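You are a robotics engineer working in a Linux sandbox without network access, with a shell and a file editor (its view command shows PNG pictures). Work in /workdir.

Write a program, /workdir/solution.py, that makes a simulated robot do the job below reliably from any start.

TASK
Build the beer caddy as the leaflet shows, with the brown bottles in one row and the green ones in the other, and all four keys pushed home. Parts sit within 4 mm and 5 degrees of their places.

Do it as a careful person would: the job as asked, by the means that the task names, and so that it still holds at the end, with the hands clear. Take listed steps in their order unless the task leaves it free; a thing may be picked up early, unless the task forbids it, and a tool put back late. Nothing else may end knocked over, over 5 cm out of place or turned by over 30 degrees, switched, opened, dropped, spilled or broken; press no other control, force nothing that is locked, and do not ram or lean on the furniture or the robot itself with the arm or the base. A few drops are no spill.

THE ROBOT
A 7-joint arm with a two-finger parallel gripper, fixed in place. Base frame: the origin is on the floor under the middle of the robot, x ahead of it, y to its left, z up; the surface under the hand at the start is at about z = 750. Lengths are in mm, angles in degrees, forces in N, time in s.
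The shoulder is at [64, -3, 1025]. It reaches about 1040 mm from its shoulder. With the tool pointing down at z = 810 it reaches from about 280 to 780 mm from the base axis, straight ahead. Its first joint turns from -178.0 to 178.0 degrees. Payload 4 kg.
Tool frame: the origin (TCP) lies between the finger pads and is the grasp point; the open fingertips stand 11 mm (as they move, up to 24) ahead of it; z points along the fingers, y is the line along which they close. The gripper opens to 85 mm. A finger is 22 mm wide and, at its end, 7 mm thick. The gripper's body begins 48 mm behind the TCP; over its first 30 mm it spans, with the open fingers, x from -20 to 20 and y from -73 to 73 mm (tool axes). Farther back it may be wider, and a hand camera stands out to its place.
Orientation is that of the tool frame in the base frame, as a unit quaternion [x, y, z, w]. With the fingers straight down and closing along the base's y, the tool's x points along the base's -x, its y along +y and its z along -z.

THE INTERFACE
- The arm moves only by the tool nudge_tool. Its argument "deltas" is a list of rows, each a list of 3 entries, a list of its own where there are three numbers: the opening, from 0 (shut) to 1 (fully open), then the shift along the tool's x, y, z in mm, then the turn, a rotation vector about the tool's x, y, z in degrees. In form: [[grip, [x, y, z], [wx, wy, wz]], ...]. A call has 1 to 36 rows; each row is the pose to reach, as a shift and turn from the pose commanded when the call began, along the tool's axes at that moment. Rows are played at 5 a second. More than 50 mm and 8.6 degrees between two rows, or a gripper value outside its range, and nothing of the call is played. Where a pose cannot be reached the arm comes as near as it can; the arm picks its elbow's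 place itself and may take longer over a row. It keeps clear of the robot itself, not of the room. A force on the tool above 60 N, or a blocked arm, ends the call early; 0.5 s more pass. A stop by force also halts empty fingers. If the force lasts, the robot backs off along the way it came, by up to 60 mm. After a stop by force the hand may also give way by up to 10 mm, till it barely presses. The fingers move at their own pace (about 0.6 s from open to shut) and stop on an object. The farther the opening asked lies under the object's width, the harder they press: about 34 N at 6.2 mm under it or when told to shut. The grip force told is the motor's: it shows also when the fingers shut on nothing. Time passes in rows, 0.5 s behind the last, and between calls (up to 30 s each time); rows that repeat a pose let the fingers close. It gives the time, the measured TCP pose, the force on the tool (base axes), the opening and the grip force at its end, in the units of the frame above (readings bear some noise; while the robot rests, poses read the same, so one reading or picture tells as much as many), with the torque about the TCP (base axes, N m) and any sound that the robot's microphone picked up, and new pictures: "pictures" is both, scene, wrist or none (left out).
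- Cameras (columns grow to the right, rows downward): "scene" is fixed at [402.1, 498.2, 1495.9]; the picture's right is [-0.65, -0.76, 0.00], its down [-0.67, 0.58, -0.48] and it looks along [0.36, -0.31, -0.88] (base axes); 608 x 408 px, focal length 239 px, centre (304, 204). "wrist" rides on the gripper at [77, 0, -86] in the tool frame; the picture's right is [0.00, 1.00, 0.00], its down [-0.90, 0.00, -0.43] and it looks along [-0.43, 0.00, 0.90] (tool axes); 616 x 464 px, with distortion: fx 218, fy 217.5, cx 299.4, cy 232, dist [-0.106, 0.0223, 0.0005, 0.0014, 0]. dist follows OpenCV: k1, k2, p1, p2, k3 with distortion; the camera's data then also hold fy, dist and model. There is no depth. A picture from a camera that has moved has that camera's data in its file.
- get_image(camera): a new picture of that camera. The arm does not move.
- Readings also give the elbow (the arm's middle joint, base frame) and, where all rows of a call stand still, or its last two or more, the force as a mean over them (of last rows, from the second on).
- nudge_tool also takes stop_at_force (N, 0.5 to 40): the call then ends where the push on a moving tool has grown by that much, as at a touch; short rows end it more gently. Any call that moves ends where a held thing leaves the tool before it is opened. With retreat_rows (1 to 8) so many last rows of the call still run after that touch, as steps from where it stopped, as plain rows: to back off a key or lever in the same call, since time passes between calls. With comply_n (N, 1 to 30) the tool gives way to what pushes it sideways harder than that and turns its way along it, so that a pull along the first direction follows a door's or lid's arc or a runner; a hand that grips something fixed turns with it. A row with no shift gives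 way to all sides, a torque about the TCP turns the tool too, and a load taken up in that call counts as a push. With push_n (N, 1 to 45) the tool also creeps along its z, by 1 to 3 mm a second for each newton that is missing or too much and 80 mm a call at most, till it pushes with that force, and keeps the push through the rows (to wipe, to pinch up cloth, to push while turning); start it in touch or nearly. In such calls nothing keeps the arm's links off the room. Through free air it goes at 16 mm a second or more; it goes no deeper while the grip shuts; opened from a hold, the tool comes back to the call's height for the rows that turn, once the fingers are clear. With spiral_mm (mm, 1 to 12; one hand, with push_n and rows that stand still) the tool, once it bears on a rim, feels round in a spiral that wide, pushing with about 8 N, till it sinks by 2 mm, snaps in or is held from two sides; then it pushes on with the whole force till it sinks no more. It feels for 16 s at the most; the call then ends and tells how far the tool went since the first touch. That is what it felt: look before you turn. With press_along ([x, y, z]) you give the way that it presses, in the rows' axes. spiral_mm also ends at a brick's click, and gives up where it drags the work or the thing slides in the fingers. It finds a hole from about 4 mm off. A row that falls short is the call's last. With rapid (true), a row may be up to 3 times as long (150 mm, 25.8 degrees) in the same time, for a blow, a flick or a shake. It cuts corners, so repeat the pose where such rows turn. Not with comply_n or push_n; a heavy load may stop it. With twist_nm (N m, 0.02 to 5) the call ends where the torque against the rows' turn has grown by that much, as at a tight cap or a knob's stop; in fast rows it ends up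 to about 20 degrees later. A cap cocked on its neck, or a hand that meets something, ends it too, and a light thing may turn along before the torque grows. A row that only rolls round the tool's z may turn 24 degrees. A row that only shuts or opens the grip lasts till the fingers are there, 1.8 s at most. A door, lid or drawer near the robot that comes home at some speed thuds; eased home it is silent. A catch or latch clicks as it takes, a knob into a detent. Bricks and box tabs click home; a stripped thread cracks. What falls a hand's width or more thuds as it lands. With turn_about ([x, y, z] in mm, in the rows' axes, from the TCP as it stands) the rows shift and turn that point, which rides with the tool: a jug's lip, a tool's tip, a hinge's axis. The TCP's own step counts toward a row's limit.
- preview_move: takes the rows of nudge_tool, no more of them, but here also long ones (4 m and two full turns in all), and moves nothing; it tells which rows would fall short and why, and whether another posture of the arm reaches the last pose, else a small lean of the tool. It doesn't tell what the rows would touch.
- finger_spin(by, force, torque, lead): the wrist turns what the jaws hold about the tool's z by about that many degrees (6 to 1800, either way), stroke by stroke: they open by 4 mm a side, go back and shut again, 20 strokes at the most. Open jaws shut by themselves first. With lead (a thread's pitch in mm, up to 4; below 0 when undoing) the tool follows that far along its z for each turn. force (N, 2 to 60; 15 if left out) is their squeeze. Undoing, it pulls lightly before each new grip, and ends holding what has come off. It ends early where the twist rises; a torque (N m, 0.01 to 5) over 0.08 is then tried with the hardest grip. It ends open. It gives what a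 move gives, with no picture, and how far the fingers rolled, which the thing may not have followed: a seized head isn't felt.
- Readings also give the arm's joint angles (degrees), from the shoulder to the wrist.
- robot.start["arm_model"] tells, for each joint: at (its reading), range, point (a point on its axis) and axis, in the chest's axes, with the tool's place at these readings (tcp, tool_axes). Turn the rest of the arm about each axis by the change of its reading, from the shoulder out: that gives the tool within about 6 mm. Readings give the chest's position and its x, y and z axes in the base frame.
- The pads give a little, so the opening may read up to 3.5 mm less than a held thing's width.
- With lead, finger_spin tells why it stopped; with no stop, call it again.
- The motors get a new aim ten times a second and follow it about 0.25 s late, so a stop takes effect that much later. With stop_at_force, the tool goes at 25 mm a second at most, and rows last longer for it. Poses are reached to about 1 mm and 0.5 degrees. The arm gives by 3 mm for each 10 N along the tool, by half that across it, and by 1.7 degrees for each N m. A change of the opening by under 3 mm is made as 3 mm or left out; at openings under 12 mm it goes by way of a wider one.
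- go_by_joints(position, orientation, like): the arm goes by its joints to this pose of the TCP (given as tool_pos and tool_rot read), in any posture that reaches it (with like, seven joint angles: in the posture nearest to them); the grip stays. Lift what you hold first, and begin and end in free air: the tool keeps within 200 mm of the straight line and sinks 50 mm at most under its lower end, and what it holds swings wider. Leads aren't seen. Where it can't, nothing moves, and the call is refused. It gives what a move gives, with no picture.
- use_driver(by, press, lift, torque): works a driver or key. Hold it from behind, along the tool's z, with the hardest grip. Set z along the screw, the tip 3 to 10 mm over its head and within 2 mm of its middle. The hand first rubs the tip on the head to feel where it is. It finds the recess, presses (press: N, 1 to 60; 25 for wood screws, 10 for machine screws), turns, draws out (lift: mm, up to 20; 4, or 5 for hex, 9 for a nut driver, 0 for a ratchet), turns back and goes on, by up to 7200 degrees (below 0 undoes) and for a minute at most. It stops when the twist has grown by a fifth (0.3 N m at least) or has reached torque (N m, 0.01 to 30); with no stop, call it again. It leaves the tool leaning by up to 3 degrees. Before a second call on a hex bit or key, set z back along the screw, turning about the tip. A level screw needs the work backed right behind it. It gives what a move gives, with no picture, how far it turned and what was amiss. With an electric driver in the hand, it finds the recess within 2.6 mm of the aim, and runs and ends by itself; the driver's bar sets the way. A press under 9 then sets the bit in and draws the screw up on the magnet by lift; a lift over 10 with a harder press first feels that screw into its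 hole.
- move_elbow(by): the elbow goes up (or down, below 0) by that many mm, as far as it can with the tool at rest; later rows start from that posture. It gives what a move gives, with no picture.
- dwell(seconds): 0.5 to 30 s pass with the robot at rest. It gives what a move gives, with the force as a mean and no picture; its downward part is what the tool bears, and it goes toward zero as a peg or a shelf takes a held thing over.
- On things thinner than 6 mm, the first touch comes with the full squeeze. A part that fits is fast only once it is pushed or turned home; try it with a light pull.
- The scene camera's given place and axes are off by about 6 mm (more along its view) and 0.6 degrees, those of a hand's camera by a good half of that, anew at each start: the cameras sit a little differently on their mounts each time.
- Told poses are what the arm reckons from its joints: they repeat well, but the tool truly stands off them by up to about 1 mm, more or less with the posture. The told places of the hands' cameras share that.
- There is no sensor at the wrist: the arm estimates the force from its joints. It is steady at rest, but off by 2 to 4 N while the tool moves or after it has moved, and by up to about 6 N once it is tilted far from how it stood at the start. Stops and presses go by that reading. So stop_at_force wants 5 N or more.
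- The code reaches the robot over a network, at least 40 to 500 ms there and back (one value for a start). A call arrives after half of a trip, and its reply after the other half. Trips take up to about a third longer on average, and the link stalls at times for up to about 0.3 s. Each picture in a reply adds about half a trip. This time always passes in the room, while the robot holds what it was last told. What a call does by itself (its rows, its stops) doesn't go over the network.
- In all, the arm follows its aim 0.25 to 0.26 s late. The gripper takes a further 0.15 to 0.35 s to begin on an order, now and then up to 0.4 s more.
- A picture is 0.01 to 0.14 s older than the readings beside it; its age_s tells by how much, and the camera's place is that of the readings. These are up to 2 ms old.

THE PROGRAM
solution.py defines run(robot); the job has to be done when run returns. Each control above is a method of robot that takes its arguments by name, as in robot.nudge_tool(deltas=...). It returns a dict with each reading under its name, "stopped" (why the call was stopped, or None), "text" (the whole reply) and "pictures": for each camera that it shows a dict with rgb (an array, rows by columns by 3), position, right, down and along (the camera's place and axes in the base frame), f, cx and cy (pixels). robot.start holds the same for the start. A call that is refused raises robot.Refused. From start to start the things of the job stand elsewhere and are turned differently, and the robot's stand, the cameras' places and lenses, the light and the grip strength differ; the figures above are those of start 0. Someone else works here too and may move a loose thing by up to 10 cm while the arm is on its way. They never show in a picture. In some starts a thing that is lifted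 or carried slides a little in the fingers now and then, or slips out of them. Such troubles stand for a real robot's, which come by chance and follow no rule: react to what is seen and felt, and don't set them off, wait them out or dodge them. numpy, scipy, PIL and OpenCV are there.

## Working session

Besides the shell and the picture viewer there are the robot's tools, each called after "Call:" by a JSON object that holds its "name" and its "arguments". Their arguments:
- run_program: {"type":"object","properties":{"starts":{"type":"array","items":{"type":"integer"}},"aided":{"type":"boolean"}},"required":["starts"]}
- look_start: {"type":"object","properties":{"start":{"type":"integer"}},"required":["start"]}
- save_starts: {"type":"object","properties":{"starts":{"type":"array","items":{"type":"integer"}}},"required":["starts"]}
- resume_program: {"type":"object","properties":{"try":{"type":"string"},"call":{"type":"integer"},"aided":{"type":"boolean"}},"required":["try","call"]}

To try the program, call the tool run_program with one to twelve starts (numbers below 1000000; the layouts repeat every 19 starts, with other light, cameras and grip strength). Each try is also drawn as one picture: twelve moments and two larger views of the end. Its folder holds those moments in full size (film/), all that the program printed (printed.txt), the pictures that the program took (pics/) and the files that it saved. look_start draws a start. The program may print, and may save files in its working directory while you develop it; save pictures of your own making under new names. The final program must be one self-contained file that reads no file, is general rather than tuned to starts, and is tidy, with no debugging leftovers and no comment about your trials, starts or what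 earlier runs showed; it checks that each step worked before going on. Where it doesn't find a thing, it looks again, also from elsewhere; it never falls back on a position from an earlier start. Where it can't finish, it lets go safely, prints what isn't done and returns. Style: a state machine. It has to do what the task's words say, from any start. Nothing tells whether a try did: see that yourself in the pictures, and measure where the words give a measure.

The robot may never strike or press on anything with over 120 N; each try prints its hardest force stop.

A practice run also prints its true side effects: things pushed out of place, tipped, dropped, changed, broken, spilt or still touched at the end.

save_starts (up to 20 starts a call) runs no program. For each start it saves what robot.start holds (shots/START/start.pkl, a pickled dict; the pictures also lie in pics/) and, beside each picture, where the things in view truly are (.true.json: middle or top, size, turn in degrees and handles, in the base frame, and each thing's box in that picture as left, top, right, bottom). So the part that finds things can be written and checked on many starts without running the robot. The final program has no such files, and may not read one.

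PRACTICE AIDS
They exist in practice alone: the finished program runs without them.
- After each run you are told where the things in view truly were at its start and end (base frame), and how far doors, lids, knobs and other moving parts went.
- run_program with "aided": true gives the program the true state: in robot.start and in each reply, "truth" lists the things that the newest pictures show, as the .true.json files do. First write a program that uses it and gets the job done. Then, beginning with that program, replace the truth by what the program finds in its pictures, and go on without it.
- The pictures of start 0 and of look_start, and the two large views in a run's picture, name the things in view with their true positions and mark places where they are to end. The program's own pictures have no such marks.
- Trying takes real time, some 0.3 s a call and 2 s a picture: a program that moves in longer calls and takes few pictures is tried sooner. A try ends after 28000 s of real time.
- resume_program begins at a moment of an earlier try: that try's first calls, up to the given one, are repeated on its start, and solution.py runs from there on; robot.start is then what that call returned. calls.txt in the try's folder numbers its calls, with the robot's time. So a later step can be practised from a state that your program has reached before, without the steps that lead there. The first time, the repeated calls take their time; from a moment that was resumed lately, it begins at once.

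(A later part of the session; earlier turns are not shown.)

```bash
cd /workdir; cat src/h_job.py
```

```text
# ---------------------------------------------------------------- the job

SURVEY = [hand_pose(point, heading) for point, heading in (
    ((430, -280, 1130), -125), ((450, 0, 1130), -90), ((430, 330, 1130), -50), ((430, 470, 1110), -75),
    ((540, 330, 1080), 205), ((600, 60, 1080), 180), ((470, 180, 1130), 105), ((470, -150, 1130), 75))]
HEADROOM = Shape([box((230, 1100), (-750, 750), (TABLE, TABLE + 280))])
PATIENCE = 12
END_PLAY = 4.0
GUIDING_OPENING = 8.0


class Trouble(Exception):
    """Something did not go as planned."""


class Job:
    """The state machine. Each state is a method that returns the next state, or None at the end."""

    def __init__(self, robot):
        self.arm, self.world, self.jobs = Arm(robot), World(), leaflet_jobs()
        self.done = 0
        self.transfer = self.last = self.steps = self.held = self.sighting = None
        self.way_out, self.shunned, self.troubles, self.moves = [], [], 0, 0

    def run(self, state):
        while state:
            try:
                state = state()
            except (Trouble, self.arm.robot.Refused) as trouble:
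                print("Trouble:", trouble)
                self.troubles += 1
                state = self.recover if self.troubles < PATIENCE + 3 else None
        if self.done < len(self.jobs):
            print("Not done:", ", ".join(job[0].title for job in self.jobs[self.done:]))

    # ------------------------------------------------------------ moving and looking

    def travel(self, goal, space=None):
        arm, load, carried = self.arm, None, []
        if self.held is not None:
            carried = [self.transfer.thing]
            load = carry(self.held, carried[0].shape.surface)
        self.way_out = []
        rows = route(arm.aim, arm.roll, goal, space or Space(self.world.bodies(carried)), int(round(arm.width)), load)
        if rows is None:
            raise Trouble("there is no free way")
        if not arm.play(rows, free=True):
            raise Trouble("the arm was stopped on its way")
        arm.lift_elbow()

    def guarded(self, *goals, step=8.0, force=12.0):
        if not self.arm.move(*goals, step=step, stop_at_force=force, free=True):
            raise Trouble("the hand touched something")

    def look_at(self, thing, count, distances):
        views = []
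        for _ in range(count):
            goal = viewpoint(self.world, self.arm, thing, views, distances)
            if goal is not None:
                self.travel(goal)
                views.append(self.arm.view())
        return views

    def way(self):
        """The tool's poses that take the held part along its step."""
        transfer, world = self.transfer, self.world
        return [T @ transfer.put @ inv(self.held) for T in transfer.step.placed(world.floor.pose, world.sway)]

    def short_of(self, goal, along):
        return (goal[:3, 3] - self.arm.pose[:3, 3]) @ along

    def touch(self, goal, along, force=7.0):
        """Goes to a pose and a little beyond, till something bears the tool. Returns how far beyond that was."""
        push = self.arm.give(force * along)
        for count in (1, 2, 3):
            aim = shift(*count * push) @ goal
            if not self.arm.move(aim, step=3, stop_at_force=force + 9) or self.short_of(aim, along) > 0.45 * push @ along:
                break
        return -self.short_of(goal, along)

    def holding(self):
        return self.held is not None and self.arm.width > self.transfer.grasp.width - 4

    def follow_slide(self, view):
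        """Allows for a slide of the part in the fingers, and tells whether there was one."""
        transfer = self.transfer
        if len(self.sighting.points) < 15:
            return False
        fit = fit_slide(view, self.sighting, transfer.thing.kind, self.held, transfer.grasp.width)
        if fit.share < 0.35 and transfer.step.seat is not None:
            raise Trouble("the " + transfer.thing.kind.name + " has moved in the fingers")
        if fit.change is not None:
            self.held = fit.change @ self.held
            self.sighting.move(fit.change)
        return fit.change is not None

    def check_hold(self):
        """A part that has slid so far that the hand can't take it to its seat has to be put back."""
        world, transfer = self.world, self.transfer
        grasp = copy.copy(transfer.grasp)
        grasp.hold = inv(self.held)
        if transfer.step.seat is not None and norm(unscrew(self.held @ transfer.grasp.hold)) > 3:
            way = chain(transfer.step.placed(world.floor.pose, world.sway)[-3:], 16)
            if best_hold(transfer.thing.kind, way, grasp, Space(world.bodies([transfer.thing])), [transfer.put], 0.1)[1] is None:
                transfer.attempts = max(transfer.attempts, 1)
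                raise Trouble("the " + transfer.thing.kind.name + " has slid too far in the fingers")

    def measure_hold(self, view, leeway=1.0, pushes=()):
        """Measures just where the part sits in the fingers, and where the caddy is."""
        world = self.world
        fit = fit_hold(view, world, self.transfer.thing, self.held, leeway, pushes)
        if self.transfer.step.seat is not None:
            if fit.support < 0.35:
                raise Trouble("the caddy is not where it was")
            world.set_caddy(fit.caddy, fit.sway)
        return fit.held

    # ------------------------------------------------------------ states: finding things

    def rise(self):
        arm = self.arm
        arm.move(raised(arm.aim, max(0.0, 1130 - arm.aim[2, 3])), opening=FULL_OPENING, free=True)
        arm.face_forward()
        return self.survey

    def survey(self):
        world, views = self.world, []
        for goal in sorted((SURVEY, SURVEY[::-1]), key=lambda poses: abs(posture(poses[0])[1] - self.arm.roll))[0]:
            self.travel(goal, Space([(HEADROOM, np.eye(4))]) if world.floor is None else None)
            views.append(self.arm.view())
        if world.floor is None:
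            balance(views)
            floor = spot_floor(Chart(views))
            floor = None if floor is None else calibrate(views, floor, (9, 6, 4, 3, 2, 2))
            if floor is None:
                raise Trouble("the caddy's floor is not to be seen")
            chart = Chart(views)
            world.rack, world.tray = find_rack(chart), find_tray(chart)
            if world.rack is None or world.tray is None:
                raise Trouble("the rack or the tray is not to be seen")
            world.leaflet, world.table = find_leaflet(chart), find_table(chart)
            world.floor = Thing(floor_kind, floor)
            world.floor.seat = np.eye(4)
            world.things = [world.floor, Thing(handle_kind, world.tray @ HANDLE_REST)]
            world.things += [Thing(kind, world.rack @ T) for kind, T in RACK_SLOTS]
        chart = Chart(views)
        if not locate_caddy(chart, world):
            raise Trouble("the caddy is not to be seen")
        thing = self.transfer and self.transfer.thing
        if thing in world.loose() and thing.kind not in BOTTLES + (key_kind,):
            pose = find_panel(chart, world, thing)
            if pose is None:
                raise Trouble("the " + thing.kind.name + " is not to be seen")
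            thing.pose = pose
        take_stock(chart, world)
        last = self.last
        if last and last.thing.kind is long_kind and last.retakes < 4 and abs(fit_seat(views, world, last.thing, -UP).values[3]) > 5:
            self.transfer, self.last, self.done = last, None, self.done - 1
            return self.verify
        return functools.partial(self.calibrate, views) if world.site is None else self.plan

    def calibrate(self, views):
        world = self.world
        views = self.look_at(world.floor, 4, (230, 280, 330)) + views
        floor = calibrate(views, world.floor.pose, (3, 2, 2), world.bodies([world.floor]))
        if floor is None:
            raise Trouble("the caddy's floor is not where it was")
        world.set_caddy(floor)
        world.site = choose_site(world, self.jobs)
        if world.site is None:
            raise Trouble("there is no room to build in")
        return self.plan

    # ------------------------------------------------------------ states: moving one part

    def plan(self):
        world, floor = self.world, self.world.floor
        self.moves += 1
        if self.done == len(self.jobs) or self.moves > 2 * PATIENCE:
            return self.finish
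        small = [t for t in world.loose() if t.kind in BOTTLES + (key_kind,)]
        astray = self.done == 0 and norm(carry(floor.pose, FLOOR.corners)[:, None] - carry(world.site, FLOOR.corners)).min(1).max() > 8
        in_the_way = within(WORK_ZONE, world.site, small) + within(FLOOR, floor.pose, small, 4) if self.done < 4 else []
        if in_the_way:
            things = in_the_way[:1]
            self.steps = [step for spot in free_spots(world, things[0]) for step in rest_steps(things[0], spot)
                          if things[0].kind is key_kind or tilt_of(step.way[-1]) < 45]
        elif astray:
            things, self.steps = [floor], [rest_step(floor_kind, world.site)]
        else:
            self.steps = self.jobs[self.done]
            things = world.loose(self.steps[0].kind)
            if self.steps[0].kind is handle_kind and not things:
                things = world.built(handle_kind)
                self.steps = [step for step in self.steps if step.way[0][0, 3] * things[0].seat[0, 3] > 0]
        self.transfer = plan_transfer(world, things, self.steps, self.shunned)
        if self.transfer is None:
            self.shunned = []
            raise Trouble("no way to take a " + self.steps[0].kind.name)
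        return self.inspect

    def inspect(self):
        """Keys and lying things get a closer look from two sides."""
        world, thing = self.world, self.transfer.thing
        if thing.kind is key_kind or tilt_of(thing.pose) > 45:
            views, before = self.look_at(thing, 2, (200, 250, 310, 380)), thing.pose
            if thing.kind is key_kind:
                score, thing.pose = fit_key(views, world, carry(thing.pose, KEY_HEAD))
                found = score > 0.3
            else:
                fit = refit(views, world, thing)
                found, thing.pose = fit.found, fit.pose
            if not found:
                raise Trouble("the " + thing.kind.name + " is not where it was")
            thing.pose = min((thing.pose @ spin for spin in thing.kind.symmetries), key=lambda T: norm(unscrew(inv(before) @ T)[3:]))
            if norm(carry(thing.pose, thing.shape.corners) - carry(before, thing.shape.corners)).max() > 1.5:
                self.transfer = plan_transfer(world, [thing], self.steps, self.shunned)
                if self.transfer is None:
                    return self.plan
        return self.pick

    def pick(self):
        arm, transfer = self.arm, self.transfer
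        thing, grasp = transfer.thing, transfer.grasp
        self.shunned.append((thing, grasp))
        self.travel(thing.pose @ transfer.take @ grasp.hold @ shift(z=-STANDOFF))
        if not transfer.retakes:
            fit = refit([arm.view()], self.world, thing)
            if not fit.found:
                self.shunned.pop()
                raise Trouble("the " + thing.kind.name + " is not where it was")
            thing.pose, transfer.home = fit.pose, fit.pose @ transfer.take
        goal = thing.pose @ transfer.take @ grasp.hold
        self.way_out = [goal, goal @ shift(z=-STANDOFF)]
        arm.move(self.way_out[-1], opening=grasp.opening, free=True)
        self.guarded(goal @ shift(z=-12), goal, force=10)
        arm.grip(0)
        if abs(arm.width + 1 - grasp.width) > (7 if grasp.rough else 3.5):
            raise Trouble("the fingers missed the " + thing.kind.name)
        self.shunned.pop()
        if transfer.origin is not None:
            thing.seat, self.world.sway = None, 0.0
        error = unscrew(inv(arm.pose) @ goal)
        self.held = screw(error * (1, 0, 1, 0, 1, 0)) @ inv(grasp.hold)
        self.sighting = Sighting(arm.view(), thing.shape, self.held, self.world.bodies([thing]))
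        self.way_out = [arm.aim, shift(*transfer.exit) @ arm.aim]
        self.guarded(self.way_out[-1], force=25)
        return self.carry if transfer.origin is None else self.approach

    def carry(self):
        for _ in range(3):
            self.travel(self.way()[0])
            if not self.follow_slide(self.arm.view()):
                break
        return self.approach

    def approach(self):
        self.way_out = self.way()[::-1]
        self.guarded(*self.way()[:-2], force=15)
        return self.align

    def align(self):
        for _ in range(4):
            view = self.arm.view()
            self.follow_slide(view)
            self.held = self.measure_hold(view)
            goal = self.way()[-3]
            if norm(unscrew(inv(self.arm.pose) @ goal) * (1, 1, 1, 2, 2, 2)) < 3:
                break
            self.guarded(goal, step=4)
        self.check_hold()
        return self.insert

    def insert(self):
        arm, world, step = self.arm, self.world, self.transfer.step
        built_in = step.seat is not None
        self.way_out = self.way()[::-1]
        gate, end = self.way()[-2:]
        along = (end - gate)[:3, 3] / norm((end - gate)[:3, 3])
        if step.kind is end_kind and built_in:
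            self.guarded(raised(gate, 11), step=4)
            self.held = inv(gate) @ raised(gate @ self.held, self.touch(gate, -UP))
            gate, end = self.way()[-2:]
        arm.move(gate, step=4, stop_at_force=14, free=step.kind is not end_kind)
        for entry in step.entries:
            self.enter(along, entry)
        end = self.way()[-1]
        if step.kind is end_kind and built_in:
            self.push_end(along)
        elif step.kind is handle_kind and built_in:
            self.guarded(shift(*END_PLAY * along) @ end, end, step=4, force=9)
        elif step.kind is short_kind and built_in:
            self.guarded(end, step=3)
        else:
            self.set_down(end, along)
        if built_in and step.kind is key_kind and world.built(handle_kind) and self.done == len(self.jobs) - 2:
            self.centre_handle()
        return self.release

    def enter(self, along, entry):
        """Takes the part past a rim. While it catches, the robot looks again and feels round in wider circles.
        The handle is pushed lightly and far, as the ends lean and the whole caddy slides."""
        arm, step = self.arm, self.transfer.step
        force, depth = (7, 12) if step.kind is handle_kind and step.seat is not None else (14, 6)
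        u = np.cross(along, (0.6, 0.8, 0.0) if abs(along[2]) > 0.5 else UP)
        u, v = u / norm(u), np.cross(along, u / norm(u))
        depths = np.arange(entry + 2.0, max(entry - depth - 0.1, 0.9), -1.0)
        for radius in (0.0, 1.2, 2.2, 3.2):
            end = self.way()[-1]
            if not arm.move(shift(*-(entry + 3) * along) @ end, step=5, stop_at_force=force):
                raise Trouble("the part is stuck")
            rows = [shift(*-depth * along + radius * (i < 9) * (np.cos(1.4 * i) * u + np.sin(1.4 * i) * v)) @ end
                    for i, depth in enumerate(depths)]
            inside = shift(*-depths[-1] * along) @ end
            if arm.play(rows + [inside], stop_at_force=force) and self.short_of(inside, along) < 1.8:
                return
            if not self.holding():
                break
            arm.move(shift(*-(entry + 5) * along) @ end, step=4, free=True)
            self.held = self.measure_hold(arm.view(), 0.5, (4, -4, 8, -8))
        raise Trouble("the part does not go in")

    def set_down(self, end, along):
        """Lowers the part till it is borne. A key that stops short is pushed harder."""
        arm, step = self.arm, self.transfer.step
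        if arm.move(shift(*-5 * along) @ end, step=4, stop_at_force=12):
            self.touch(end, along)
        for force in (18, 30) if step.kind is key_kind and step.seat is not None else ():
            if self.short_of(end, along) > 2:
                self.touch(end, along, force)
        short = self.short_of(end, along)
        if short > (9 if step.seat is not None else 16):
            raise Trouble("the part is stuck")
        self.held = inv(end) @ shift(*short * along) @ end @ self.held
        arm.move(self.way()[-1])

    def push_end(self, along):
        """Slides an end home in short pushes, and looks each time how far the floor has given way. Where it binds,
        the fingers let it settle on the table."""
        arm, floor = self.arm, self.world.floor
        start, gap = floor.middle, self.short_of(self.way()[-1], along)
        for _ in range(12):
            arm.move(shift(*min(2.5, 8 - gap) * along) @ self.way()[-1], step=4, stop_at_force=16)
            self.measure_hold(arm.view(), 0.5, (4, -4, 8, -8))
            before, gap = gap, self.short_of(self.way()[-1], along)
            if gap < 0.6:
                return
            if norm(floor.middle - start) > 15:
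                break
            if gap > before - min(4, before / 2):
                arm.grip(self.transfer.grasp.width + 6)
                arm.grip(0)
        raise Trouble("the end does not go home")

    def centre_handle(self):
        """Pushes the handle by its first key, till that bears on the end and the other hole is free."""
        world = self.world
        if abs(world.sway) > 0.8:
            inward = -np.sign(self.transfer.step.seat[0, 3]) * world.floor.pose[:3, 0]
            world.set_caddy(world.floor.pose, 0.0)
            self.arm.move(shift(*END_PLAY * inward) @ self.way()[-1], step=2, stop_at_force=8)
            self.arm.move(self.way()[-1], step=2)

    def release(self):
        """The long divider is wobbly in its groove, so the fingers guide it as they leave."""
        arm, transfer = self.arm, self.transfer
        thing, step = transfer.thing, transfer.step
        if not self.holding():
            raise Trouble("the " + thing.kind.name + " has slipped out")
        arm.grip(max(transfer.grasp.opening, 16))
        if step.kind is long_kind and step.seat is not None:
            arm.grip(GUIDING_OPENING)
        if step.seat is None:
            rest, pose = step.way[-1] @ transfer.put, arm.pose @ self.held
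            thing.pose = shift(*(pose - rest)[:2, 3]) @ rest
        else:
            thing.seat = step.seat
            self.world.set_caddy(self.world.floor.pose)
        self.held, self.way_out = None, []
        arm.move(arm.aim @ shift(z=-STANDOFF), step=8, stop_at_force=15, free=True)
        if step.seat is not None:
            return self.verify
        return self.survey if transfer.attempts else self.plan

    def verify(self):
        """Looks whether the part is in its seat, in doubt from more sides. One that is askew is put in again."""
        world, transfer = self.world, self.transfer
        thing, step = transfer.thing, transfer.step
        views = [self.arm.view()]
        fit = fit_seat(views, world, thing, step.along)
        if fit.error > 0.55 or fit.share < 0.55 or fit.count < 20:
            views += self.look_at(thing, 2, (260, 330, 400))
            fit = fit_seat(views, world, thing, step.along)
        if fit.share < 0.25:
            thing.seat = None
            raise Trouble("the " + thing.kind.name + " is not in its place")
        world.set_caddy(fit.caddy, world.sway + fit.values[0] if thing.kind is handle_kind else fit.sway)
        if thing.kind is long_kind and abs(fit.values[3]) > 5 and transfer.retakes < 4:
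            thing.pose = fit.pose
            transfer.retakes += 1
            return self.straighten
        if fit.error > 0.9 and transfer.retakes < 2:
            gate, end = step.placed(world.floor.pose, world.sway)[-2:]
            thing.seat, thing.pose = None, fit.pose
            transfer.take, transfer.exit = transfer.put, (gate - end)[:3, 3]
            transfer.retakes += 1
            return self.pick
        if thing.kind is handle_kind:
            self.jobs[-2:] = sorted(self.jobs[-2:], key=lambda job: -job[0].seat[0, 3] * world.sway)
        self.done += 1
        self.troubles, self.moves, self.shunned, self.last = 0, 0, [], transfer
        return self.plan

    def straighten(self):
        """Stands up the long divider, which has tipped over in its groove. The hand leans away from the side."""
        arm, transfer, caddy = self.arm, self.transfer, self.world.floor.pose
        side = np.sign(carry(inv(caddy), transfer.thing.middle)[1])
        upright = caddy @ transfer.step.seat @ transfer.put @ transfer.grasp.hold
        beside = caddy @ shift(0, 20 * side, 68) @ turn(x=10 * side) @ shift(z=-62) @ inv(caddy) @ upright
        self.travel(beside @ shift(z=-30))
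        self.way_out = [upright, beside, beside @ shift(z=-30)]
        arm.grip(34)
        self.guarded(beside, upright, step=5)
        arm.grip(0)
        self.held = inv(transfer.grasp.hold)
        return self.release

    # ------------------------------------------------------------ states: troubles, and the end

    def recover(self):
        """Backs out. A part that is still held is tried once more, then put back; else the robot takes stock anew."""
        arm, transfer = self.arm, self.transfer
        way_out, self.way_out = chain(self.way_out or [arm.aim, raised(arm.aim, 15)], 5), []
        dropped_in = False
        if not self.holding():
            if self.held is not None and transfer.step.seat is not None:
                dropped_in = norm((arm.pose - self.way()[-1])[:2, 3]) < 15
                way_out = chain([arm.aim, arm.aim @ shift(z=-STANDOFF)], 5) if dropped_in else way_out
            self.held = None
            if arm.opening == 0:
                arm.grip(max(transfer.grasp.opening, 16))
        nearest = np.argmin([norm((T - arm.pose)[:3, 3]) for T in way_out])
        arm.move(*way_out[nearest:], step=6, stop_at_force=30, free=True)
        if dropped_in:
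            transfer.thing.seat = transfer.step.seat
            self.world.set_caddy(self.world.floor.pose)
            return self.verify
        if self.held is None:
            return self.survey if self.troubles < PATIENCE else self.finish
        if transfer.origin is not None:
            transfer.thing.seat = transfer.origin
            return self.let_go
        transfer.attempts += 1
        if transfer.attempts > 4 or self.troubles > PATIENCE:
            return self.let_go
        if transfer.attempts == 2:
            self.shunned += [(transfer.thing, transfer.grasp)] * (self.troubles > 3)
            transfer.step, transfer.put = return_step(transfer.thing.kind, transfer.home), np.eye(4)
        return self.carry

    def let_go(self):
        """Lowers a part that can't be put anywhere till something bears it, and opens."""
        arm = self.arm
        if self.transfer.origin is None:
            arm.move(raised(arm.aim, TABLE - arm.aim[2, 3]), step=5, stop_at_force=8)
        arm.grip(max(self.transfer.grasp.opening, 16))
        self.transfer.thing.pose, self.held = arm.pose @ self.held, None
        arm.move(arm.aim @ shift(z=-STANDOFF), step=8, stop_at_force=15, free=True)
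        return self.survey if self.troubles < PATIENCE else self.finish

    def finish(self):
        self.troubles = PATIENCE + 2
        self.travel(SURVEY[1])
        return None


def run(robot):
    job = Job(robot)
    job.run(job.rise)
```

```bash
cd /workdir; cat dbg.py mkd.sh mk.sh rs.sh d.sh t.sh ed.py st.py; ls
```

```text
# ================= dev only
import pickle as _pk, time as _time, os as _os, traceback as _tb, io as _io
np.set_printoptions(precision=1, suppress=True, linewidth=200)
RESUME = None
STOP = None
_G = globals()
_LOG = []
def _registry():
    reg = {}
    for n, v in list(_G.items()):
        if isinstance(v, (Shape, Kind)) or (isinstance(v, type) and v.__module__ == Job.__module__): reg[n] = v
        if isinstance(v, Kind):
            for i, g in enumerate(v.grasps): reg['%s#%d' % (n, i)] = g
    return reg
_REG = _registry(); _IDS = {id(v): n for n, v in _REG.items()}
class _P(_pk.Pickler):
    def persistent_id(self, o):
        if isinstance(o, _Robot): return 'robot'
        if isinstance(o, View): return 'none'
        return _IDS.get(id(o))
class _U(_pk.Unpickler):
    def persistent_load(self, n): return _R[0] if n == 'robot' else None if n == 'none' else _REG[n]
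_R = [None]; _J = [None]; _SEEN = set()
class _Robot:
    def __init__(s, r, n=0): s.r, s.n, s.start, s.Refused, s.truth, s.t = r, n, r.start, r.Refused, None, 0
    def __getattr__(s, name):
        f = getattr(s.r, name)
        def call(**k):
            out = f(**k); s.n += 1; s.t = out.get('time', s.t)
            if 'truth' in out and name == 'get_image': s.truth = out['truth']
            if name == 'move_elbow': _F.write('   #%d rows elbow %.0f p %s q %s\n' % (s.n, k['by'], np.array(out['tool_pos']), np.round(out['joint angles']).astype(int)))
            if name == 'nudge_tool':
                extra = {a: b for a, b in out.items() if not a.startswith('joints allow') and a not in ('stops so far', 'mean force', 'stopped', 'text', 'time', 'tool_pos', 'tool_rot', 'ft_force', 'ft_torque', 'gripper_width', 'finger_force', 'joint angles', 'elbow', 'chest position', 'chest axes', 'pictures', 'truth')}
                _F.write('   #%d rows %d sf %s p %s F %s w %.1f q %s\n' % (s.n, len(k['deltas']), k.get('stop_at_force'), np.array(out['tool_pos']), np.array(out['ft_force']), out['gripper_width'], np.round(out['joint angles']).astype(int)))
                if out['stopped'] or extra: _say('   #%d STOP' % s.n, (out['stopped'] or '')[:60], {a: b for a, b in extra.items() if a not in (out['stopped'] or '')} or '', np.array(out['ft_force']))
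            return out
        return call
_F = open('detail.txt', 'w', buffering=1)
def _say(*a):
    _F.write(' '.join(map(str, a)) + '\n')
def _truth(kind, pose):
    tr = _R[0].truth
    if not tr: return ''
    tr = tr['things'] if isinstance(tr, dict) else tr
    c = carry(pose, kind.shape.centre); word = {'brown bottle': 'amber', 'green bottle': 'bottle'}.get(kind.name, kind.name)
    m = [t for t in tr if word in t['name'] and 'centre' in t]
    if not m: return 'T?'
    t = min(m, key=lambda t: norm(t['centre'] - c))
    if kind in BOTTLES and norm(t['centre'] - c) > 45: return 'T?'
    return 'T-est %s yaw %s tilt %s/%.1f' % ((t['centre'] - c) @ pose[:3, :3], '-' if kind in BOTTLES else '%.1f' % wrap(t['yaw'] - yaw_of(pose), 90), t['tilt'], tilt_of(pose))
_view0 = Arm.view
def _view(self):
    v = _view0(self); v.n = _R[0].n; job = _J[0]; tr = _R[0].truth
    if tr and job and job.world.site is not None:
        mine = [carry(v.tool @ job.held if job.held is not None and t is job.transfer.thing else t.pose, t.shape.centre) for t in job.world.things]
        for t in (tr['things'] if isinstance(tr, dict) else tr):
            if 'centre' in t and any(k in t['name'] for k in ('caddy', 'divider', 'key', 'ale bottle')) and norm(np.array(mine) - t['centre']).min() > 4 and (t['name'], tuple(t['centre'])) not in _SEEN:
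                _SEEN.add((t['name'], tuple(t['centre']))); _say('   UNEXPECTED', t['name'], t['centre'], 'yaw', t['yaw'], 'tilt', t['tilt'], 'off %.0f' % norm(np.array(mine) - t['centre']).min())
    return v
Arm.view = _view
def _rec(name, views, things):
    _LOG.append(dict(name=name, views=[(v.n, v.tool, v.opening) for v in views], told=[v.told[:3,3] for v in views], mount=views[0].camera.mount, gains=views[0].camera.gains, things=[(_IDS[id(s)], T) for s, T in things]))
    return '[%d] %s pic %s' % (len(_LOG) - 1, name, views[-1].n)
def _wrap(name, report):
    f = _G[name]
    def g(*a, **k):
        t = _time.process_time(); r = f(*a, **k)
        try: _say('  ', report(r, *a, **k), '(%.1fs)' % (_time.process_time() - t))
        except Exception: _say(_tb.format_exc())
        return r
    _G[name] = g
_wrap('refit', lambda f, views, w, th: '%s %s d %s sh %.2f n %d %s' % (_rec('refit', views, [(th.shape, f.pose)] + w.bodies([th])), th.kind.name, f.values, f.share, f.count, _truth(th.kind, f.pose)))
_wrap('fit_hold', lambda f, v, w, th, held, *a: '%s xzp %s cad %s sh %.2f n %d sup %.2f %s | %s' % (_rec('hold', [v], [(th.shape, v.tool @ f.held)] + [(t.shape, f.caddy @ swayed(t.seat, f.sway)) for t in w.built() if t is not th]), f.values[[0, 2, 4]], f.values[6:11], f.share, f.count, f.support, _truth(th.kind, v.tool @ f.held), _truth(floor_kind, f.caddy).split(' yaw')[0]))
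def _slide(f, v, s, kind, held, width):
    job = _J[0]; P = v.tool @ (np.eye(4) if f.change is None else f.change) @ job.held
    out = _rec('slide', [v], [(kind.shape, P)]); _LOG[-1].update(points=s.points, ways=s.ways, held=job.held, width=width)
    return '%s %s sh %.2f n %d %s' % (out, 'still' if f.change is None else 'SLID %s' % unscrew(f.change)[[0, 2, 4]], f.share, len(s.points), _truth(kind, P))
_wrap('fit_slide', _slide)
_wrap('find_panel', lambda r, ch, w, th: '%s %s' % (_rec('panel', ch.views, [(th.shape, th.pose if r is None else r)] + w.bodies([th])), None if r is None else (carry(r, th.shape.centre), _truth(th.kind, r))))
_S0 = Sighting.__init__
def _S1(self, v, shape, held, others):
    _S0(self, v, shape, held, others); _rec('sight', [v], [(shape, v.tool @ held)] + others)
Sighting.__init__ = _S1
def _seat(f, w, th):
    seat = swayed(th.seat, w.sway if th.kind is handle_kind else f.sway); pv = shift(*carry(seat, th.shape.centre)); return f.caddy @ pv @ screw(f.values[:6]) @ inv(pv) @ seat
_wrap('fit_seat', lambda f, views, w, th, *a: '%s d %s cad %s sh %.2f n %d err %.2f %s' % (_rec('seat', views, [(th.shape, _seat(f, w, th))] + [(t.shape, f.caddy @ swayed(t.seat, f.sway)) for t in w.built() if t is not th]), f.values[:6], f.values[6:11], f.share, f.count, f.error, _truth(th.kind, _seat(f, w, th))))
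_wrap('fit_key', lambda r, views, w, head: '%s score %.2f at %s z %s %s' % (_rec('key', views, [(KEY, r[1])]), r[0], carry(r[1], KEY.centre), np.round(r[1][2, :3] * 100), _truth(key_kind, r[1])))
_wrap('calibrate', lambda r, views, *a: 'mount %s %s' % (np.round(unscrew(views[0].camera.mount), 2).tolist(), None if r is None else (r[:2, 3], round(yaw_of(r), 2), _truth(floor_kind, r))))
_wrap('choose_site', lambda r, *a: 'site %s' % (None if r is None else (r[:2, 3], round(yaw_of(r))),))
_wrap('plan_transfer', lambda r, *a: 'plan %s' % (None if r is None else '%s: %s at %s tilt %d g%d -> %s' % (r.step.title, r.thing.kind.name, r.thing.middle, tilt_of(r.thing.pose), r.thing.kind.grasps.index(r.grasp), r.step.way[-1][:3, 3])))
_wrap('take_stock', lambda r, ch, w: '%s %s' % (_rec('stock', ch.views, w.bodies()), ['%s %d,%d t%d' % (t.kind.name[:5], *t.middle[:2], tilt_of(t.pose)) for t in w.loose()]))
_touch0 = Job.touch
def _touch(self, *a, **k):
    r = _touch0(self, *a, **k); _say('   touch beyond %.1f' % r); return r
Job.touch = _touch
def _save(job, name):
    _os.makedirs('st', exist_ok=True)
    reply = job.arm.reply; job.arm.reply = None
    with open('st/%d_%s.pkl' % (_R[0].n, name), 'wb') as f: _P(f).dump((job, name, _R[0].n))
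    job.arm.reply = reply
def _state(name):
    f = getattr(Job, name)
    def g(self, *a):
        _J[0] = self
        _say('%s  call %d t %.0f real %.0f job %d' % (name.upper(), _R[0].n, _R[0].t, _time.time() - _T0, self.done))
        if name in ('plan', 'carry', 'align', 'insert', 'recover', 'pick', 'finish', 'check'): _save(self, name)
        if STOP is not None and name == 'plan' and self.done >= STOP: return None
        try: return f(self, *a)
        except Trouble as e: _say('TROUBLE', e); raise
    g.__name__ = name; setattr(Job, name, g)
for _n in 'rise survey calibrate plan inspect pick carry approach align insert release verify press recover check finish let_go'.split():
    if hasattr(Job, _n): _state(_n)
def run(robot):
    global _T0
    _T0 = _time.time(); _R[0] = _Robot(robot)
    try:
        if RESUME:
            job, name, _R[0].n = _U(_io.BytesIO(__import__('base64').b64decode(RESUME))).load(); job.arm.read(robot.start)
            fresh = Job.__new__(Job); a0 = Arm.__init__; Arm.__init__ = lambda s, r: None; fresh.__init__(None); Arm.__init__ = a0
            for k, v in fresh.__dict__.items(): job.__dict__.setdefault(k, v)
            if name == 'plan' and job.done < 16: job.jobs = fresh.jobs
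            for k, v in World().__dict__.items(): job.world.__dict__.setdefault(k, v)
            job.run(getattr(job, name))
        else:
            job = Job(_R[0]); job.run(job.rise)
        print('END job', job.done, 'calls', _R[0].n, 't %.0f real %.0f' % (_R[0].t, _time.time() - _T0))
    except Exception:
        print(_tb.format_exc()[-900:])
    finally:
        _pk.dump(_LOG, open('log.pkl', 'wb'))
#!/bin/bash
# mkd.sh [STOP job] [resume pickle] -> dev solution.py
cd /workdir; ./mk.sh dbg.py
[ -n "$1" ] && echo "STOP = $1" >> solution.py
[ -n "$2" ] && echo "RESUME = '$(base64 -w0 $2)'" >> solution.py
true
#!/bin/bash
# mk.sh [extra files] -> solution.py
cd /workdir; cat src/*.py "$@" > solution.py; python3 -m pyflakes solution.py 2>/dev/null; python3 -c "import ast;ast.parse(open('solution.py').read())"; wc -l solution.py
#!/bin/bash
# rs.sh RUN[.start] CALL_STATE STOP : build for resume
cd /workdir; r=${1/./_start}; [[ $1 == *.* ]] || r="$1_*"; ./mkd.sh ${3:-None} $(ls runs/$r/st/$2*.pkl | head -1)
#!/bin/bash
# d.sh RUN [fromcall] [tocall] [v]: compact view of detail.txt
python3 - "$@" <<'P'
import sys,glob,re
f=glob.glob('/workdir/runs/%s/detail.txt'%(sys.argv[1].replace('.','_start') if '.' in sys.argv[1] else sys.argv[1]+'_*'))[0]; a=[x for x in sys.argv[2:] if x.isdigit()]
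lo=int(a[0]) if a else 0; hi=int(a[1]) if len(a)>1 else 10**9; v='v' in sys.argv; n=0; pend=''
for l in open(f):
    m=re.match(r'\s+#(\d+)|[A-Z_]+  call (\d+)',l)
    if m: n=int(m.group(1) or m.group(2))
    if not lo<=n<=hi: continue
    l=re.sub(r' +',' ',l.rstrip()).replace('[ ','[').replace(' ]',']'); l=re.sub(r' \(\d\.\ds\)','',l)
    if l.startswith(' #') and 'STOP' not in l:
        if not v: continue
        if 'q' not in sys.argv: l=l.split(' q [')[0]
    m=re.match(r'([A-Z_]+) call (\d+) t (\d+) real (\d+) job (\d+)',l)
    if m: pend+=('%s@%s(j%s) '%(m.group(1),m.group(2),m.group(5)) if m.group(1)=='PLAN' else '%s@%s '%(m.group(1).lower(),m.group(2))); continue
    print((pend+l)[:260]); pend=''
print(pend)
P
#!/bin/bash
# t.sh RUN : only the troubles of each start of a run
cd /workdir; for d in $(ls -d runs/$1_* | sort -V); do s=${d##*start}; echo "== $1.$s $(tail -1 $d/printed.txt | cut -c1-200)"; ./d.sh $1.$s 2>/dev/null | awk '/PLAN@/{match($0,/PLAN@[0-9]+\(j[0-9]+\)/); j=substr($0,RSTART,RLENGTH); p=$0; sub(/.*plan /,"",p); shown=0} /TROUBLE|UNEXPECTED|STOP|Traceback/{if(!shown){print j, substr(p,1,75); shown=1}; print "     " substr($0,1,150)}' | head -${2:-25} ; done
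def sub(p,*pairs):
    p='/workdir/'+p; s=open(p).read()
    for a,b in zip(pairs[::2],pairs[1::2]):
        assert s.count(a)==1,(p,a,s.count(a)); s=s.replace(a,b)
    open(p,'w').write(s)
def between(p,a,b,new):
    p='/workdir/'+p; s=open(p).read(); assert s.count(a)==1,(a,s.count(a)); i=s.index(a); j=s.index(b,i+1) if b else len(s)
    open(p,'w').write(s[:i]+new+s[j:])
# offline: exec(open('st.py').read()); job=state('017.0','441_plan')
exec(open('/workdir/holds.py').read())
os.makedirs('/tmp/w',exist_ok=True); os.chdir('/tmp/w'); exec(open('/workdir/dbg.py').read().split('class _Robot')[0]+'class _Robot: pass\n'); os.chdir('/workdir')
def state(run,name):
    job=_U(open('/workdir/runs/%s/st/%s.pkl'%(run.replace('.','_start'),name),'rb')).load()[0]
    for k,v in World().__dict__.items(): job.world.__dict__.setdefault(k,v)
    return job
cal.pkl
colours.pkl
d.sh
dbg.py
dev.py
e1.py
e2.py
e3.py
e4.py
e5.py
ed.py
geo.py
holds.py
lib0.py
mk.sh
mkd.sh
mont.py
mount0.npy
pics
rs.sh
runs
shots
show.py
slides.pkl
solution.py
src
st.py
start0
sv
t.sh
t1.py
t10.py
t11.py
t12.py
t13.py
t14.py
t15.py
t16.py
t17.py
t18.py
t19.py
t2.py
t20.py
t21.py
t22.py
t23.py
t24.py
t25.py
t26.py
t27.py
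t28.py
t29.py
t3.py
t4.py
t5.py
t6.py
t7.py
t8.py
t9.py
up.py
v
worlds.pkl
xp.py
```

```bash
cd /workdir; cat t19.py dev.py holds.py show.py; df -h . | tail -1; du -sh tries 2>/dev/null
```

```text
exec(open('dev.py').read())
import time
def simulate(k,verbose):
    w=load_world(k); jobs=leaflet_jobs(); t0=time.time(); site=choose_site(w,jobs)
    print('==',k,'site',None if site is None else (int(site[0,3]),int(site[1,3]),round(yaw_of(site))),'%.0fs'%(time.time()-t0),flush=True)
    if site is None: return
    w.site=site
    here=hand_pose((470,-150,1130),75); roll=posture(here)[1]
    def go(goal,opening,space,load=None):
        nonlocal here,roll
        t=time.time(); r=route(here,roll,goal,space,opening,load); here=goal; roll=posture(goal)[1]
        return "NOROUTE %.1fs"%(time.time()-t) if r is None else '%d rows %.1fs'%(len(r),time.time()-t)
    todo=[[rest_step(floor_kind,site)]]+jobs
    i=0;n=0
    while i<len(todo) and n<40:
        n+=1; steps=todo[i]; t0=time.time(); things=[w.floor] if i==0 else w.loose(steps[0].kind)
        if steps[0].kind is handle_kind and not things: things=w.built(handle_kind); steps=[s for s in steps if s.way[0][0,3]*things[0].seat[0,3]>0]
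        small=[t for t in w.loose() if t.kind in BOTTLES+(key_kind,)]
        bl=within(WORK_ZONE,site,small)+(within(FLOOR,w.floor.pose,small,4) if i==0 else []) if i<5 else []
        if bl: things=bl[:1]; steps=[st for sp in free_spots(w,bl[0]) for st in rest_steps(bl[0],sp)[:1 if bl[0].kind in BOTTLES else None]]; print('   clear',bl[0].kind.name,bl[0].middle)
        tr=plan_transfer(w,things,steps) if things else None
        if tr is None:
            print('  ',i-1,steps[0].title,'NO PLAN %.0fs'%(time.time()-t0),[(int(tilt_of(t.pose)),t.middle.round()) for t in things])
            if not things: i+=1; continue
            th=things[0]; st=steps[0]
        else:
            th,st,g=tr.thing,tr.step,tr.grasp; dt=time.time()-t0
            T=th.pose@tr.take@g.hold; a=go(T@shift(z=-STANDOFF),g.opening,Space(w.bodies()))
            here=shift(*tr.exit)@T; way=[P@tr.put@g.hold for P in st.placed(w.floor.pose)]
            b=go(way[0],g.width,Space(w.bodies([th])),carry(inv(g.hold),th.shape.surface)); here=way[-1]@shift(z=-STANDOFF); roll=posture(here)[1]
            lean=lambda T:int(np.degrees(np.arccos(-T[2,2])))
            if verbose or th.kind is handle_kind or 'NO' in a+b or (st.seat is None and th is not w.floor) or dt>8 or max(float(q.split()[-1][:-1]) for q in (a,b))>5 or max(lean(T),lean(way[-1]))>42: print('  ',i-1,st.title,'tilt',int(tilt_of(th.pose)),'g',th.kind.grasps.index(g),'lean',lean(T),lean(way[-1]),'plan %.1fs'%dt,a,'|',b,'->',int(tilt_of(st.way[-1])),st.way[-1][:2,3].round(),flush=True)
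        if st.seat is None: th.pose=st.way[-1]
        else: th.seat=st.seat; th.pose=w.floor.pose@st.seat
        i+= st in todo[i]
for k in map(int,sys.argv[2:]): simulate(k,int(sys.argv[1]))
import glob,json,pickle,os,sys
exec(''.join(open(f).read() for f in sorted(glob.glob('/workdir/src/*.py'))))
NOMINAL=shift(77,0,-86); NOMINAL[:3,:3]=np.array([[0,1,0],[-0.9027,0,-0.4303],[-0.4303,0,0.9027]]).T
def loadview(path,mount,opening=85.):
    d=json.load(open(path+'.json')); d['rgb']=cv2.imread(path+'.png')[...,::-1]
    if not isinstance(mount,Camera): c=Camera(); c.mount=mount; mount=c
    v=View(d,mount,None,opening); v.tool=v.told@inv(NOMINAL)
    return v
def overlay(v,things,s=3,crop=None,others=(),pad=25):
    im=cv2.resize(v.rgb[...,::-1].astype('u1'),None,fx=s,fy=s,interpolation=cv2.INTER_CUBIC); al=[]
    for sh,T in things:
        P=carry(T,sh.edges(carry(inv(T),v.eye))[0]); ok=v.sees(P,list(things)+list(others))
        for u in v.pixels(P[ok]):
            c=((u+.5)*s-.5); al.append(c); cv2.circle(im,(int(c[0]*16),int(c[1]*16)),12,(255,0,255),-1,cv2.LINE_AA,4)
    if crop is None and al:
        al=np.array(al); l,t=np.maximum(al.min(0)-pad*s,0).astype(int); r,b=(al.max(0)+pad*s).astype(int); return im[t:b,l:r]
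    if crop is None: return im
    l,t,r,b=[int(c*s) for c in crop]; return im[t:b,l:r]
def tile(ims,cols,out='v/a.png'):
    rows=[]
    for j in range(0,len(ims),cols):
        H=max(i.shape[0] for i in ims[j:j+cols]); rows.append(np.hstack([cv2.copyMakeBorder(i,0,H-i.shape[0],0,4,0) for i in ims[j:j+cols]]))
    W=max(r.shape[1] for r in rows); cv2.imwrite(out,np.vstack([cv2.copyMakeBorder(r,0,4,0,W-r.shape[1],0) for r in rows]))
def rectv(v,T,xr,yr,s=4,grid=10,lab=20,axes=(0,1),gamma=1):
    xs=np.arange(xr[0],xr[1],1/s); ys=np.arange(yr[1],yr[0],-1/s); X,Y=np.meshgrid(xs,ys)
    P=T[:3,3]+X[...,None]*T[:3,axes[0]]+Y[...,None]*T[:3,axes[1]]; u=v.pixels(P).astype('f4')
    im=cv2.remap(v.rgb[...,::-1].astype('u1'),u[...,0],u[...,1],cv2.INTER_CUBIC); im=(255*(im/255.)**gamma).astype('u1')
    if grid:
        ov=im.copy()
        for g in range(int(np.ceil(xr[0]/grid))*grid,int(xr[1])+1,grid): a=int(round((g-xr[0])*s)); cv2.line(ov,(a,0),(a,len(ys)),(255,255,0),1)
        for g in range(int(np.ceil(yr[0]/grid))*grid,int(yr[1])+1,grid): a=int(round((yr[1]-g)*s)); cv2.line(ov,(0,a),(len(xs),a),(255,255,0),1)
        im=cv2.addWeighted(im,.7,ov,.3,0)
        for g in range(int(np.ceil(xr[0]/lab))*lab,int(xr[1])+1,lab): cv2.putText(im,str(g),(int((g-xr[0])*s)+1,12),0,.42,(255,0,255),1)
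        for g in range(int(np.ceil(yr[0]/lab))*lab,int(yr[1])+1,lab): cv2.putText(im,str(g),(1,int((yr[1]-g)*s)-1),0,.42,(255,0,255),1)
    return im
def edge_report(views,shape,T,others=(),reach=2.5,minn=6):
    """per straight edge: least-squares 3D offset of the picture edges"""
    groups={}
    for v in views:
        pts,ways=shape.edges(carry(inv(T),v.eye)); P=carry(T,pts); ok=v.sees(P,[(shape,T)]+list(others))
        if not ok.any(): continue
        tgt,ac,con=find_edges(v,P[ok],ways[ok]@T[:3,:3].T,reach)
        at=v.pixels(P[ok]); r=np.sum((tgt-at)*ac,1)
        J=np.array([np.sum((v.pixels(P[ok]+.1*T[:3,k])-at)*ac,1)/.1 for k in range(3)]).T
        for p,w,ri,j,c in zip(pts[ok],ways[ok],r,J,con):
            if c<8: continue
            w=w*np.sign(w[np.argmax(np.abs(w))]); key=tuple(np.round(np.r_[w,p-w*(p@w)],1)+0.); groups.setdefault(key,[]).append(np.r_[j,ri])
    for k,g in sorted(groups.items()):
        g=np.array(g)
        if len(g)<minn: continue
        w=np.ones(len(g))
        for _ in range(6):
            A=(g[:,:3].T*w)@g[:,:3]+np.eye(3)*.05; d=np.linalg.solve(A,g[:,:3].T@(w*g[:,3])); e=g[:,3]-g[:,:3]@d; w=1/(1+(e/.4)**2)
        sd=np.sqrt(np.diag(np.linalg.inv(A)))*.4
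        print('dir',*[float(x) for x in k[:3]],'at',*[float(x) for x in k[3:]],'n',len(g),'off',' '.join('%5.2f'%x if s<.5 else '    -' for x,s in zip(d,sd)),'med %.2f'%np.median(np.abs(e)))
np.set_printoptions(precision=2,suppress=True,linewidth=160)
def survey_paths(k): return [f[:-4] for f in sorted(glob.glob(f'/workdir/sv/{k}/*_wrist.png'))][1:]
def truth(k):
    out={}
    for f in glob.glob(f'/workdir/shots/{k}/pics/*.true.json'):
        for t in json.load(open(f))['things']:
            if not any(np.allclose(t['centre'],u['centre']) for u in out.get(t['name'],[])): out.setdefault(t['name'],[]).append(t)
    return out
def cal_views(k):
    c=pickle.load(open('/workdir/cal.pkl','rb'))[k]
    cam=Camera(); cam.mount=c['mount']; vs=[loadview(p,cam) for p in survey_paths(k)]; balance(vs)
    return c,vs
def gridded(im,xr,yr,s,grid=20):
    ov=im.copy(); H,W=im.shape[:2]
    for g in range(int(np.ceil(xr[0]/grid))*grid,int(xr[1])+1,grid): a=int(round((g-xr[0])*s)); cv2.line(ov,(a,0),(a,H),(255,255,0),1)
    for g in range(int(np.ceil(yr[0]/grid))*grid,int(yr[1])+1,grid): a=int(round((yr[1]-g)*s)); cv2.line(ov,(0,a),(W,a),(255,255,0),1)
    im=cv2.addWeighted(im,.8,ov,.2,0)
    for g in range(int(np.ceil(xr[0]/grid/2))*grid*2,int(xr[1])+1,grid*2): cv2.putText(im,str(g),(int((g-xr[0])*s)+1,12),0,.42,(255,0,255),1)
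    for g in range(int(np.ceil(yr[0]/grid/2))*grid*2,int(yr[1])+1,grid*2): cv2.putText(im,str(g),(1,int((yr[1]-g)*s)-1),0,.42,(255,0,255),1)
    return im
def load_world(k):
    o=pickle.load(open('/workdir/worlds.pkl','rb'))[k]; w=World(); w.rack,w.tray,w.leaflet=o['rack'],o['tray'],o['leaflet']
    w.floor=Thing(floor_kind,o['F']); w.floor.seat=np.eye(4)
    w.things=[w.floor,Thing(handle_kind,w.tray@HANDLE_REST)]+[Thing(kd,w.rack@T) for kd,T in RACK_SLOTS]+[Thing(kd,T) for kd,n in ((brown_kind,'B'),(green_kind,'G'),(key_kind,'K')) for T in o[n]]
    w.table=find_table(Chart(cal_views(k)[1])); return w
import sys; _a=sys.argv; sys.argv=['x','017.1']; exec(open('show.py').read().split("if __name__")[0]); sys.argv=_a
import re,time
KINDS={k.shape:k for k in (floor_kind,end_kind,side_kind,long_kind,short_kind,handle_kind,key_kind,brown_kind)}
def records(pattern,name='hold'):
    for run in sorted(glob.glob('/workdir/runs/'+pattern)):
        if not os.path.exists(run+'/log.pkl'): continue
        L=pickle.load(open(run+'/log.pkl','rb')); txt=open(run+'/detail.txt').read()
        for i,r in enumerate(L):
            if r['name']!=name or 'told' not in r: continue
            m=re.search(r'\[%d\] %s pic.*?T-est \[(.*?)\] yaw \S+ tilt (\d+)/(\S+)'%(i,name),txt)
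            if not m: continue
            th=[(globals()[n],T) for n,T in r['things']]
            x=re.search(r'\[%d\] hold pic \d+ xzp \[(.*?)\]'%i,txt); r['xzp']=np.array(x.group(1).split(),float) if x else None
            yield '%s.%s[%d]'%(run.split('/')[-1][:3],run.split('start')[-1],i),r['things'][0][0],r,run,th,np.array(m.group(1).split(),float),float(m.group(2))
exec(open('/workdir/dev.py').read())
# show.py RUN idx[:view] ... [s=scale] [c=cols] [raw] [full]
run=glob.glob('/workdir/runs/%s'%(sys.argv[1].replace('.','_start') if '.' in sys.argv[1] else sys.argv[1]+'_*'))[0]; L=pickle.load(open(run+'/log.pkl','rb')); opt=dict(a.split('=') for a in sys.argv[2:] if '=' in a); ims=[]
_PICS={}
def logview(r,j,run=run):
    n,tool,op=r['views'][j]; cam=Camera(); cam.mount,cam.gains=r['mount'],r['gains']
    if run not in _PICS: _PICS[run]=[(f[:-5],np.array(json.load(open(f))['position'])) for f in sorted(glob.glob(run+'/pics/*_wrist.json'))]
    eye=carry(tool,NOMINAL[:3,3]); f=min(_PICS[run],key=lambda p:norm(p[1]-(r['told'][j] if 'told' in r else eye)))[0]
    v=loadview(f,cam,op); v.tool=tool; v.file=f; return v
if __name__=='__main__':
  for a in [a for a in sys.argv[2:] if a[0].isdigit()]:
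    r=L[int(a.split(':')[0])]; th=[(globals()[n],T) for n,T in r['things'] if n not in('PEDESTAL','LEAFLET')]
    for j in ([int(a.split(':')[1])] if ':' in a else range(len(r['views']))):
        v=logview(r,j); crop=(0,0,616,464)
        if 'full' not in sys.argv:
            P=v.pixels(carry(th[0][1],th[0][0].corners)); pad=int(opt.get('pad',25)); lo=np.clip(P.min(0)-pad,0,(600,450)); hi=np.clip(P.max(0)+pad,16,(616,464)); crop=(*lo,*hi)
        if 'crop' in opt: crop=eval(opt['crop'])
        if 'raw' in sys.argv or 'both' in sys.argv: ims.append(overlay(v,[],s=int(opt.get('s',2)),crop=crop))
        if 'raw' not in sys.argv: ims.append(overlay(v,th,s=int(opt.get('s',2)),crop=crop))
  tile(ims,int(opt.get('c',3)))
/dev/vda        252G  4.7G   77G   6% /
```

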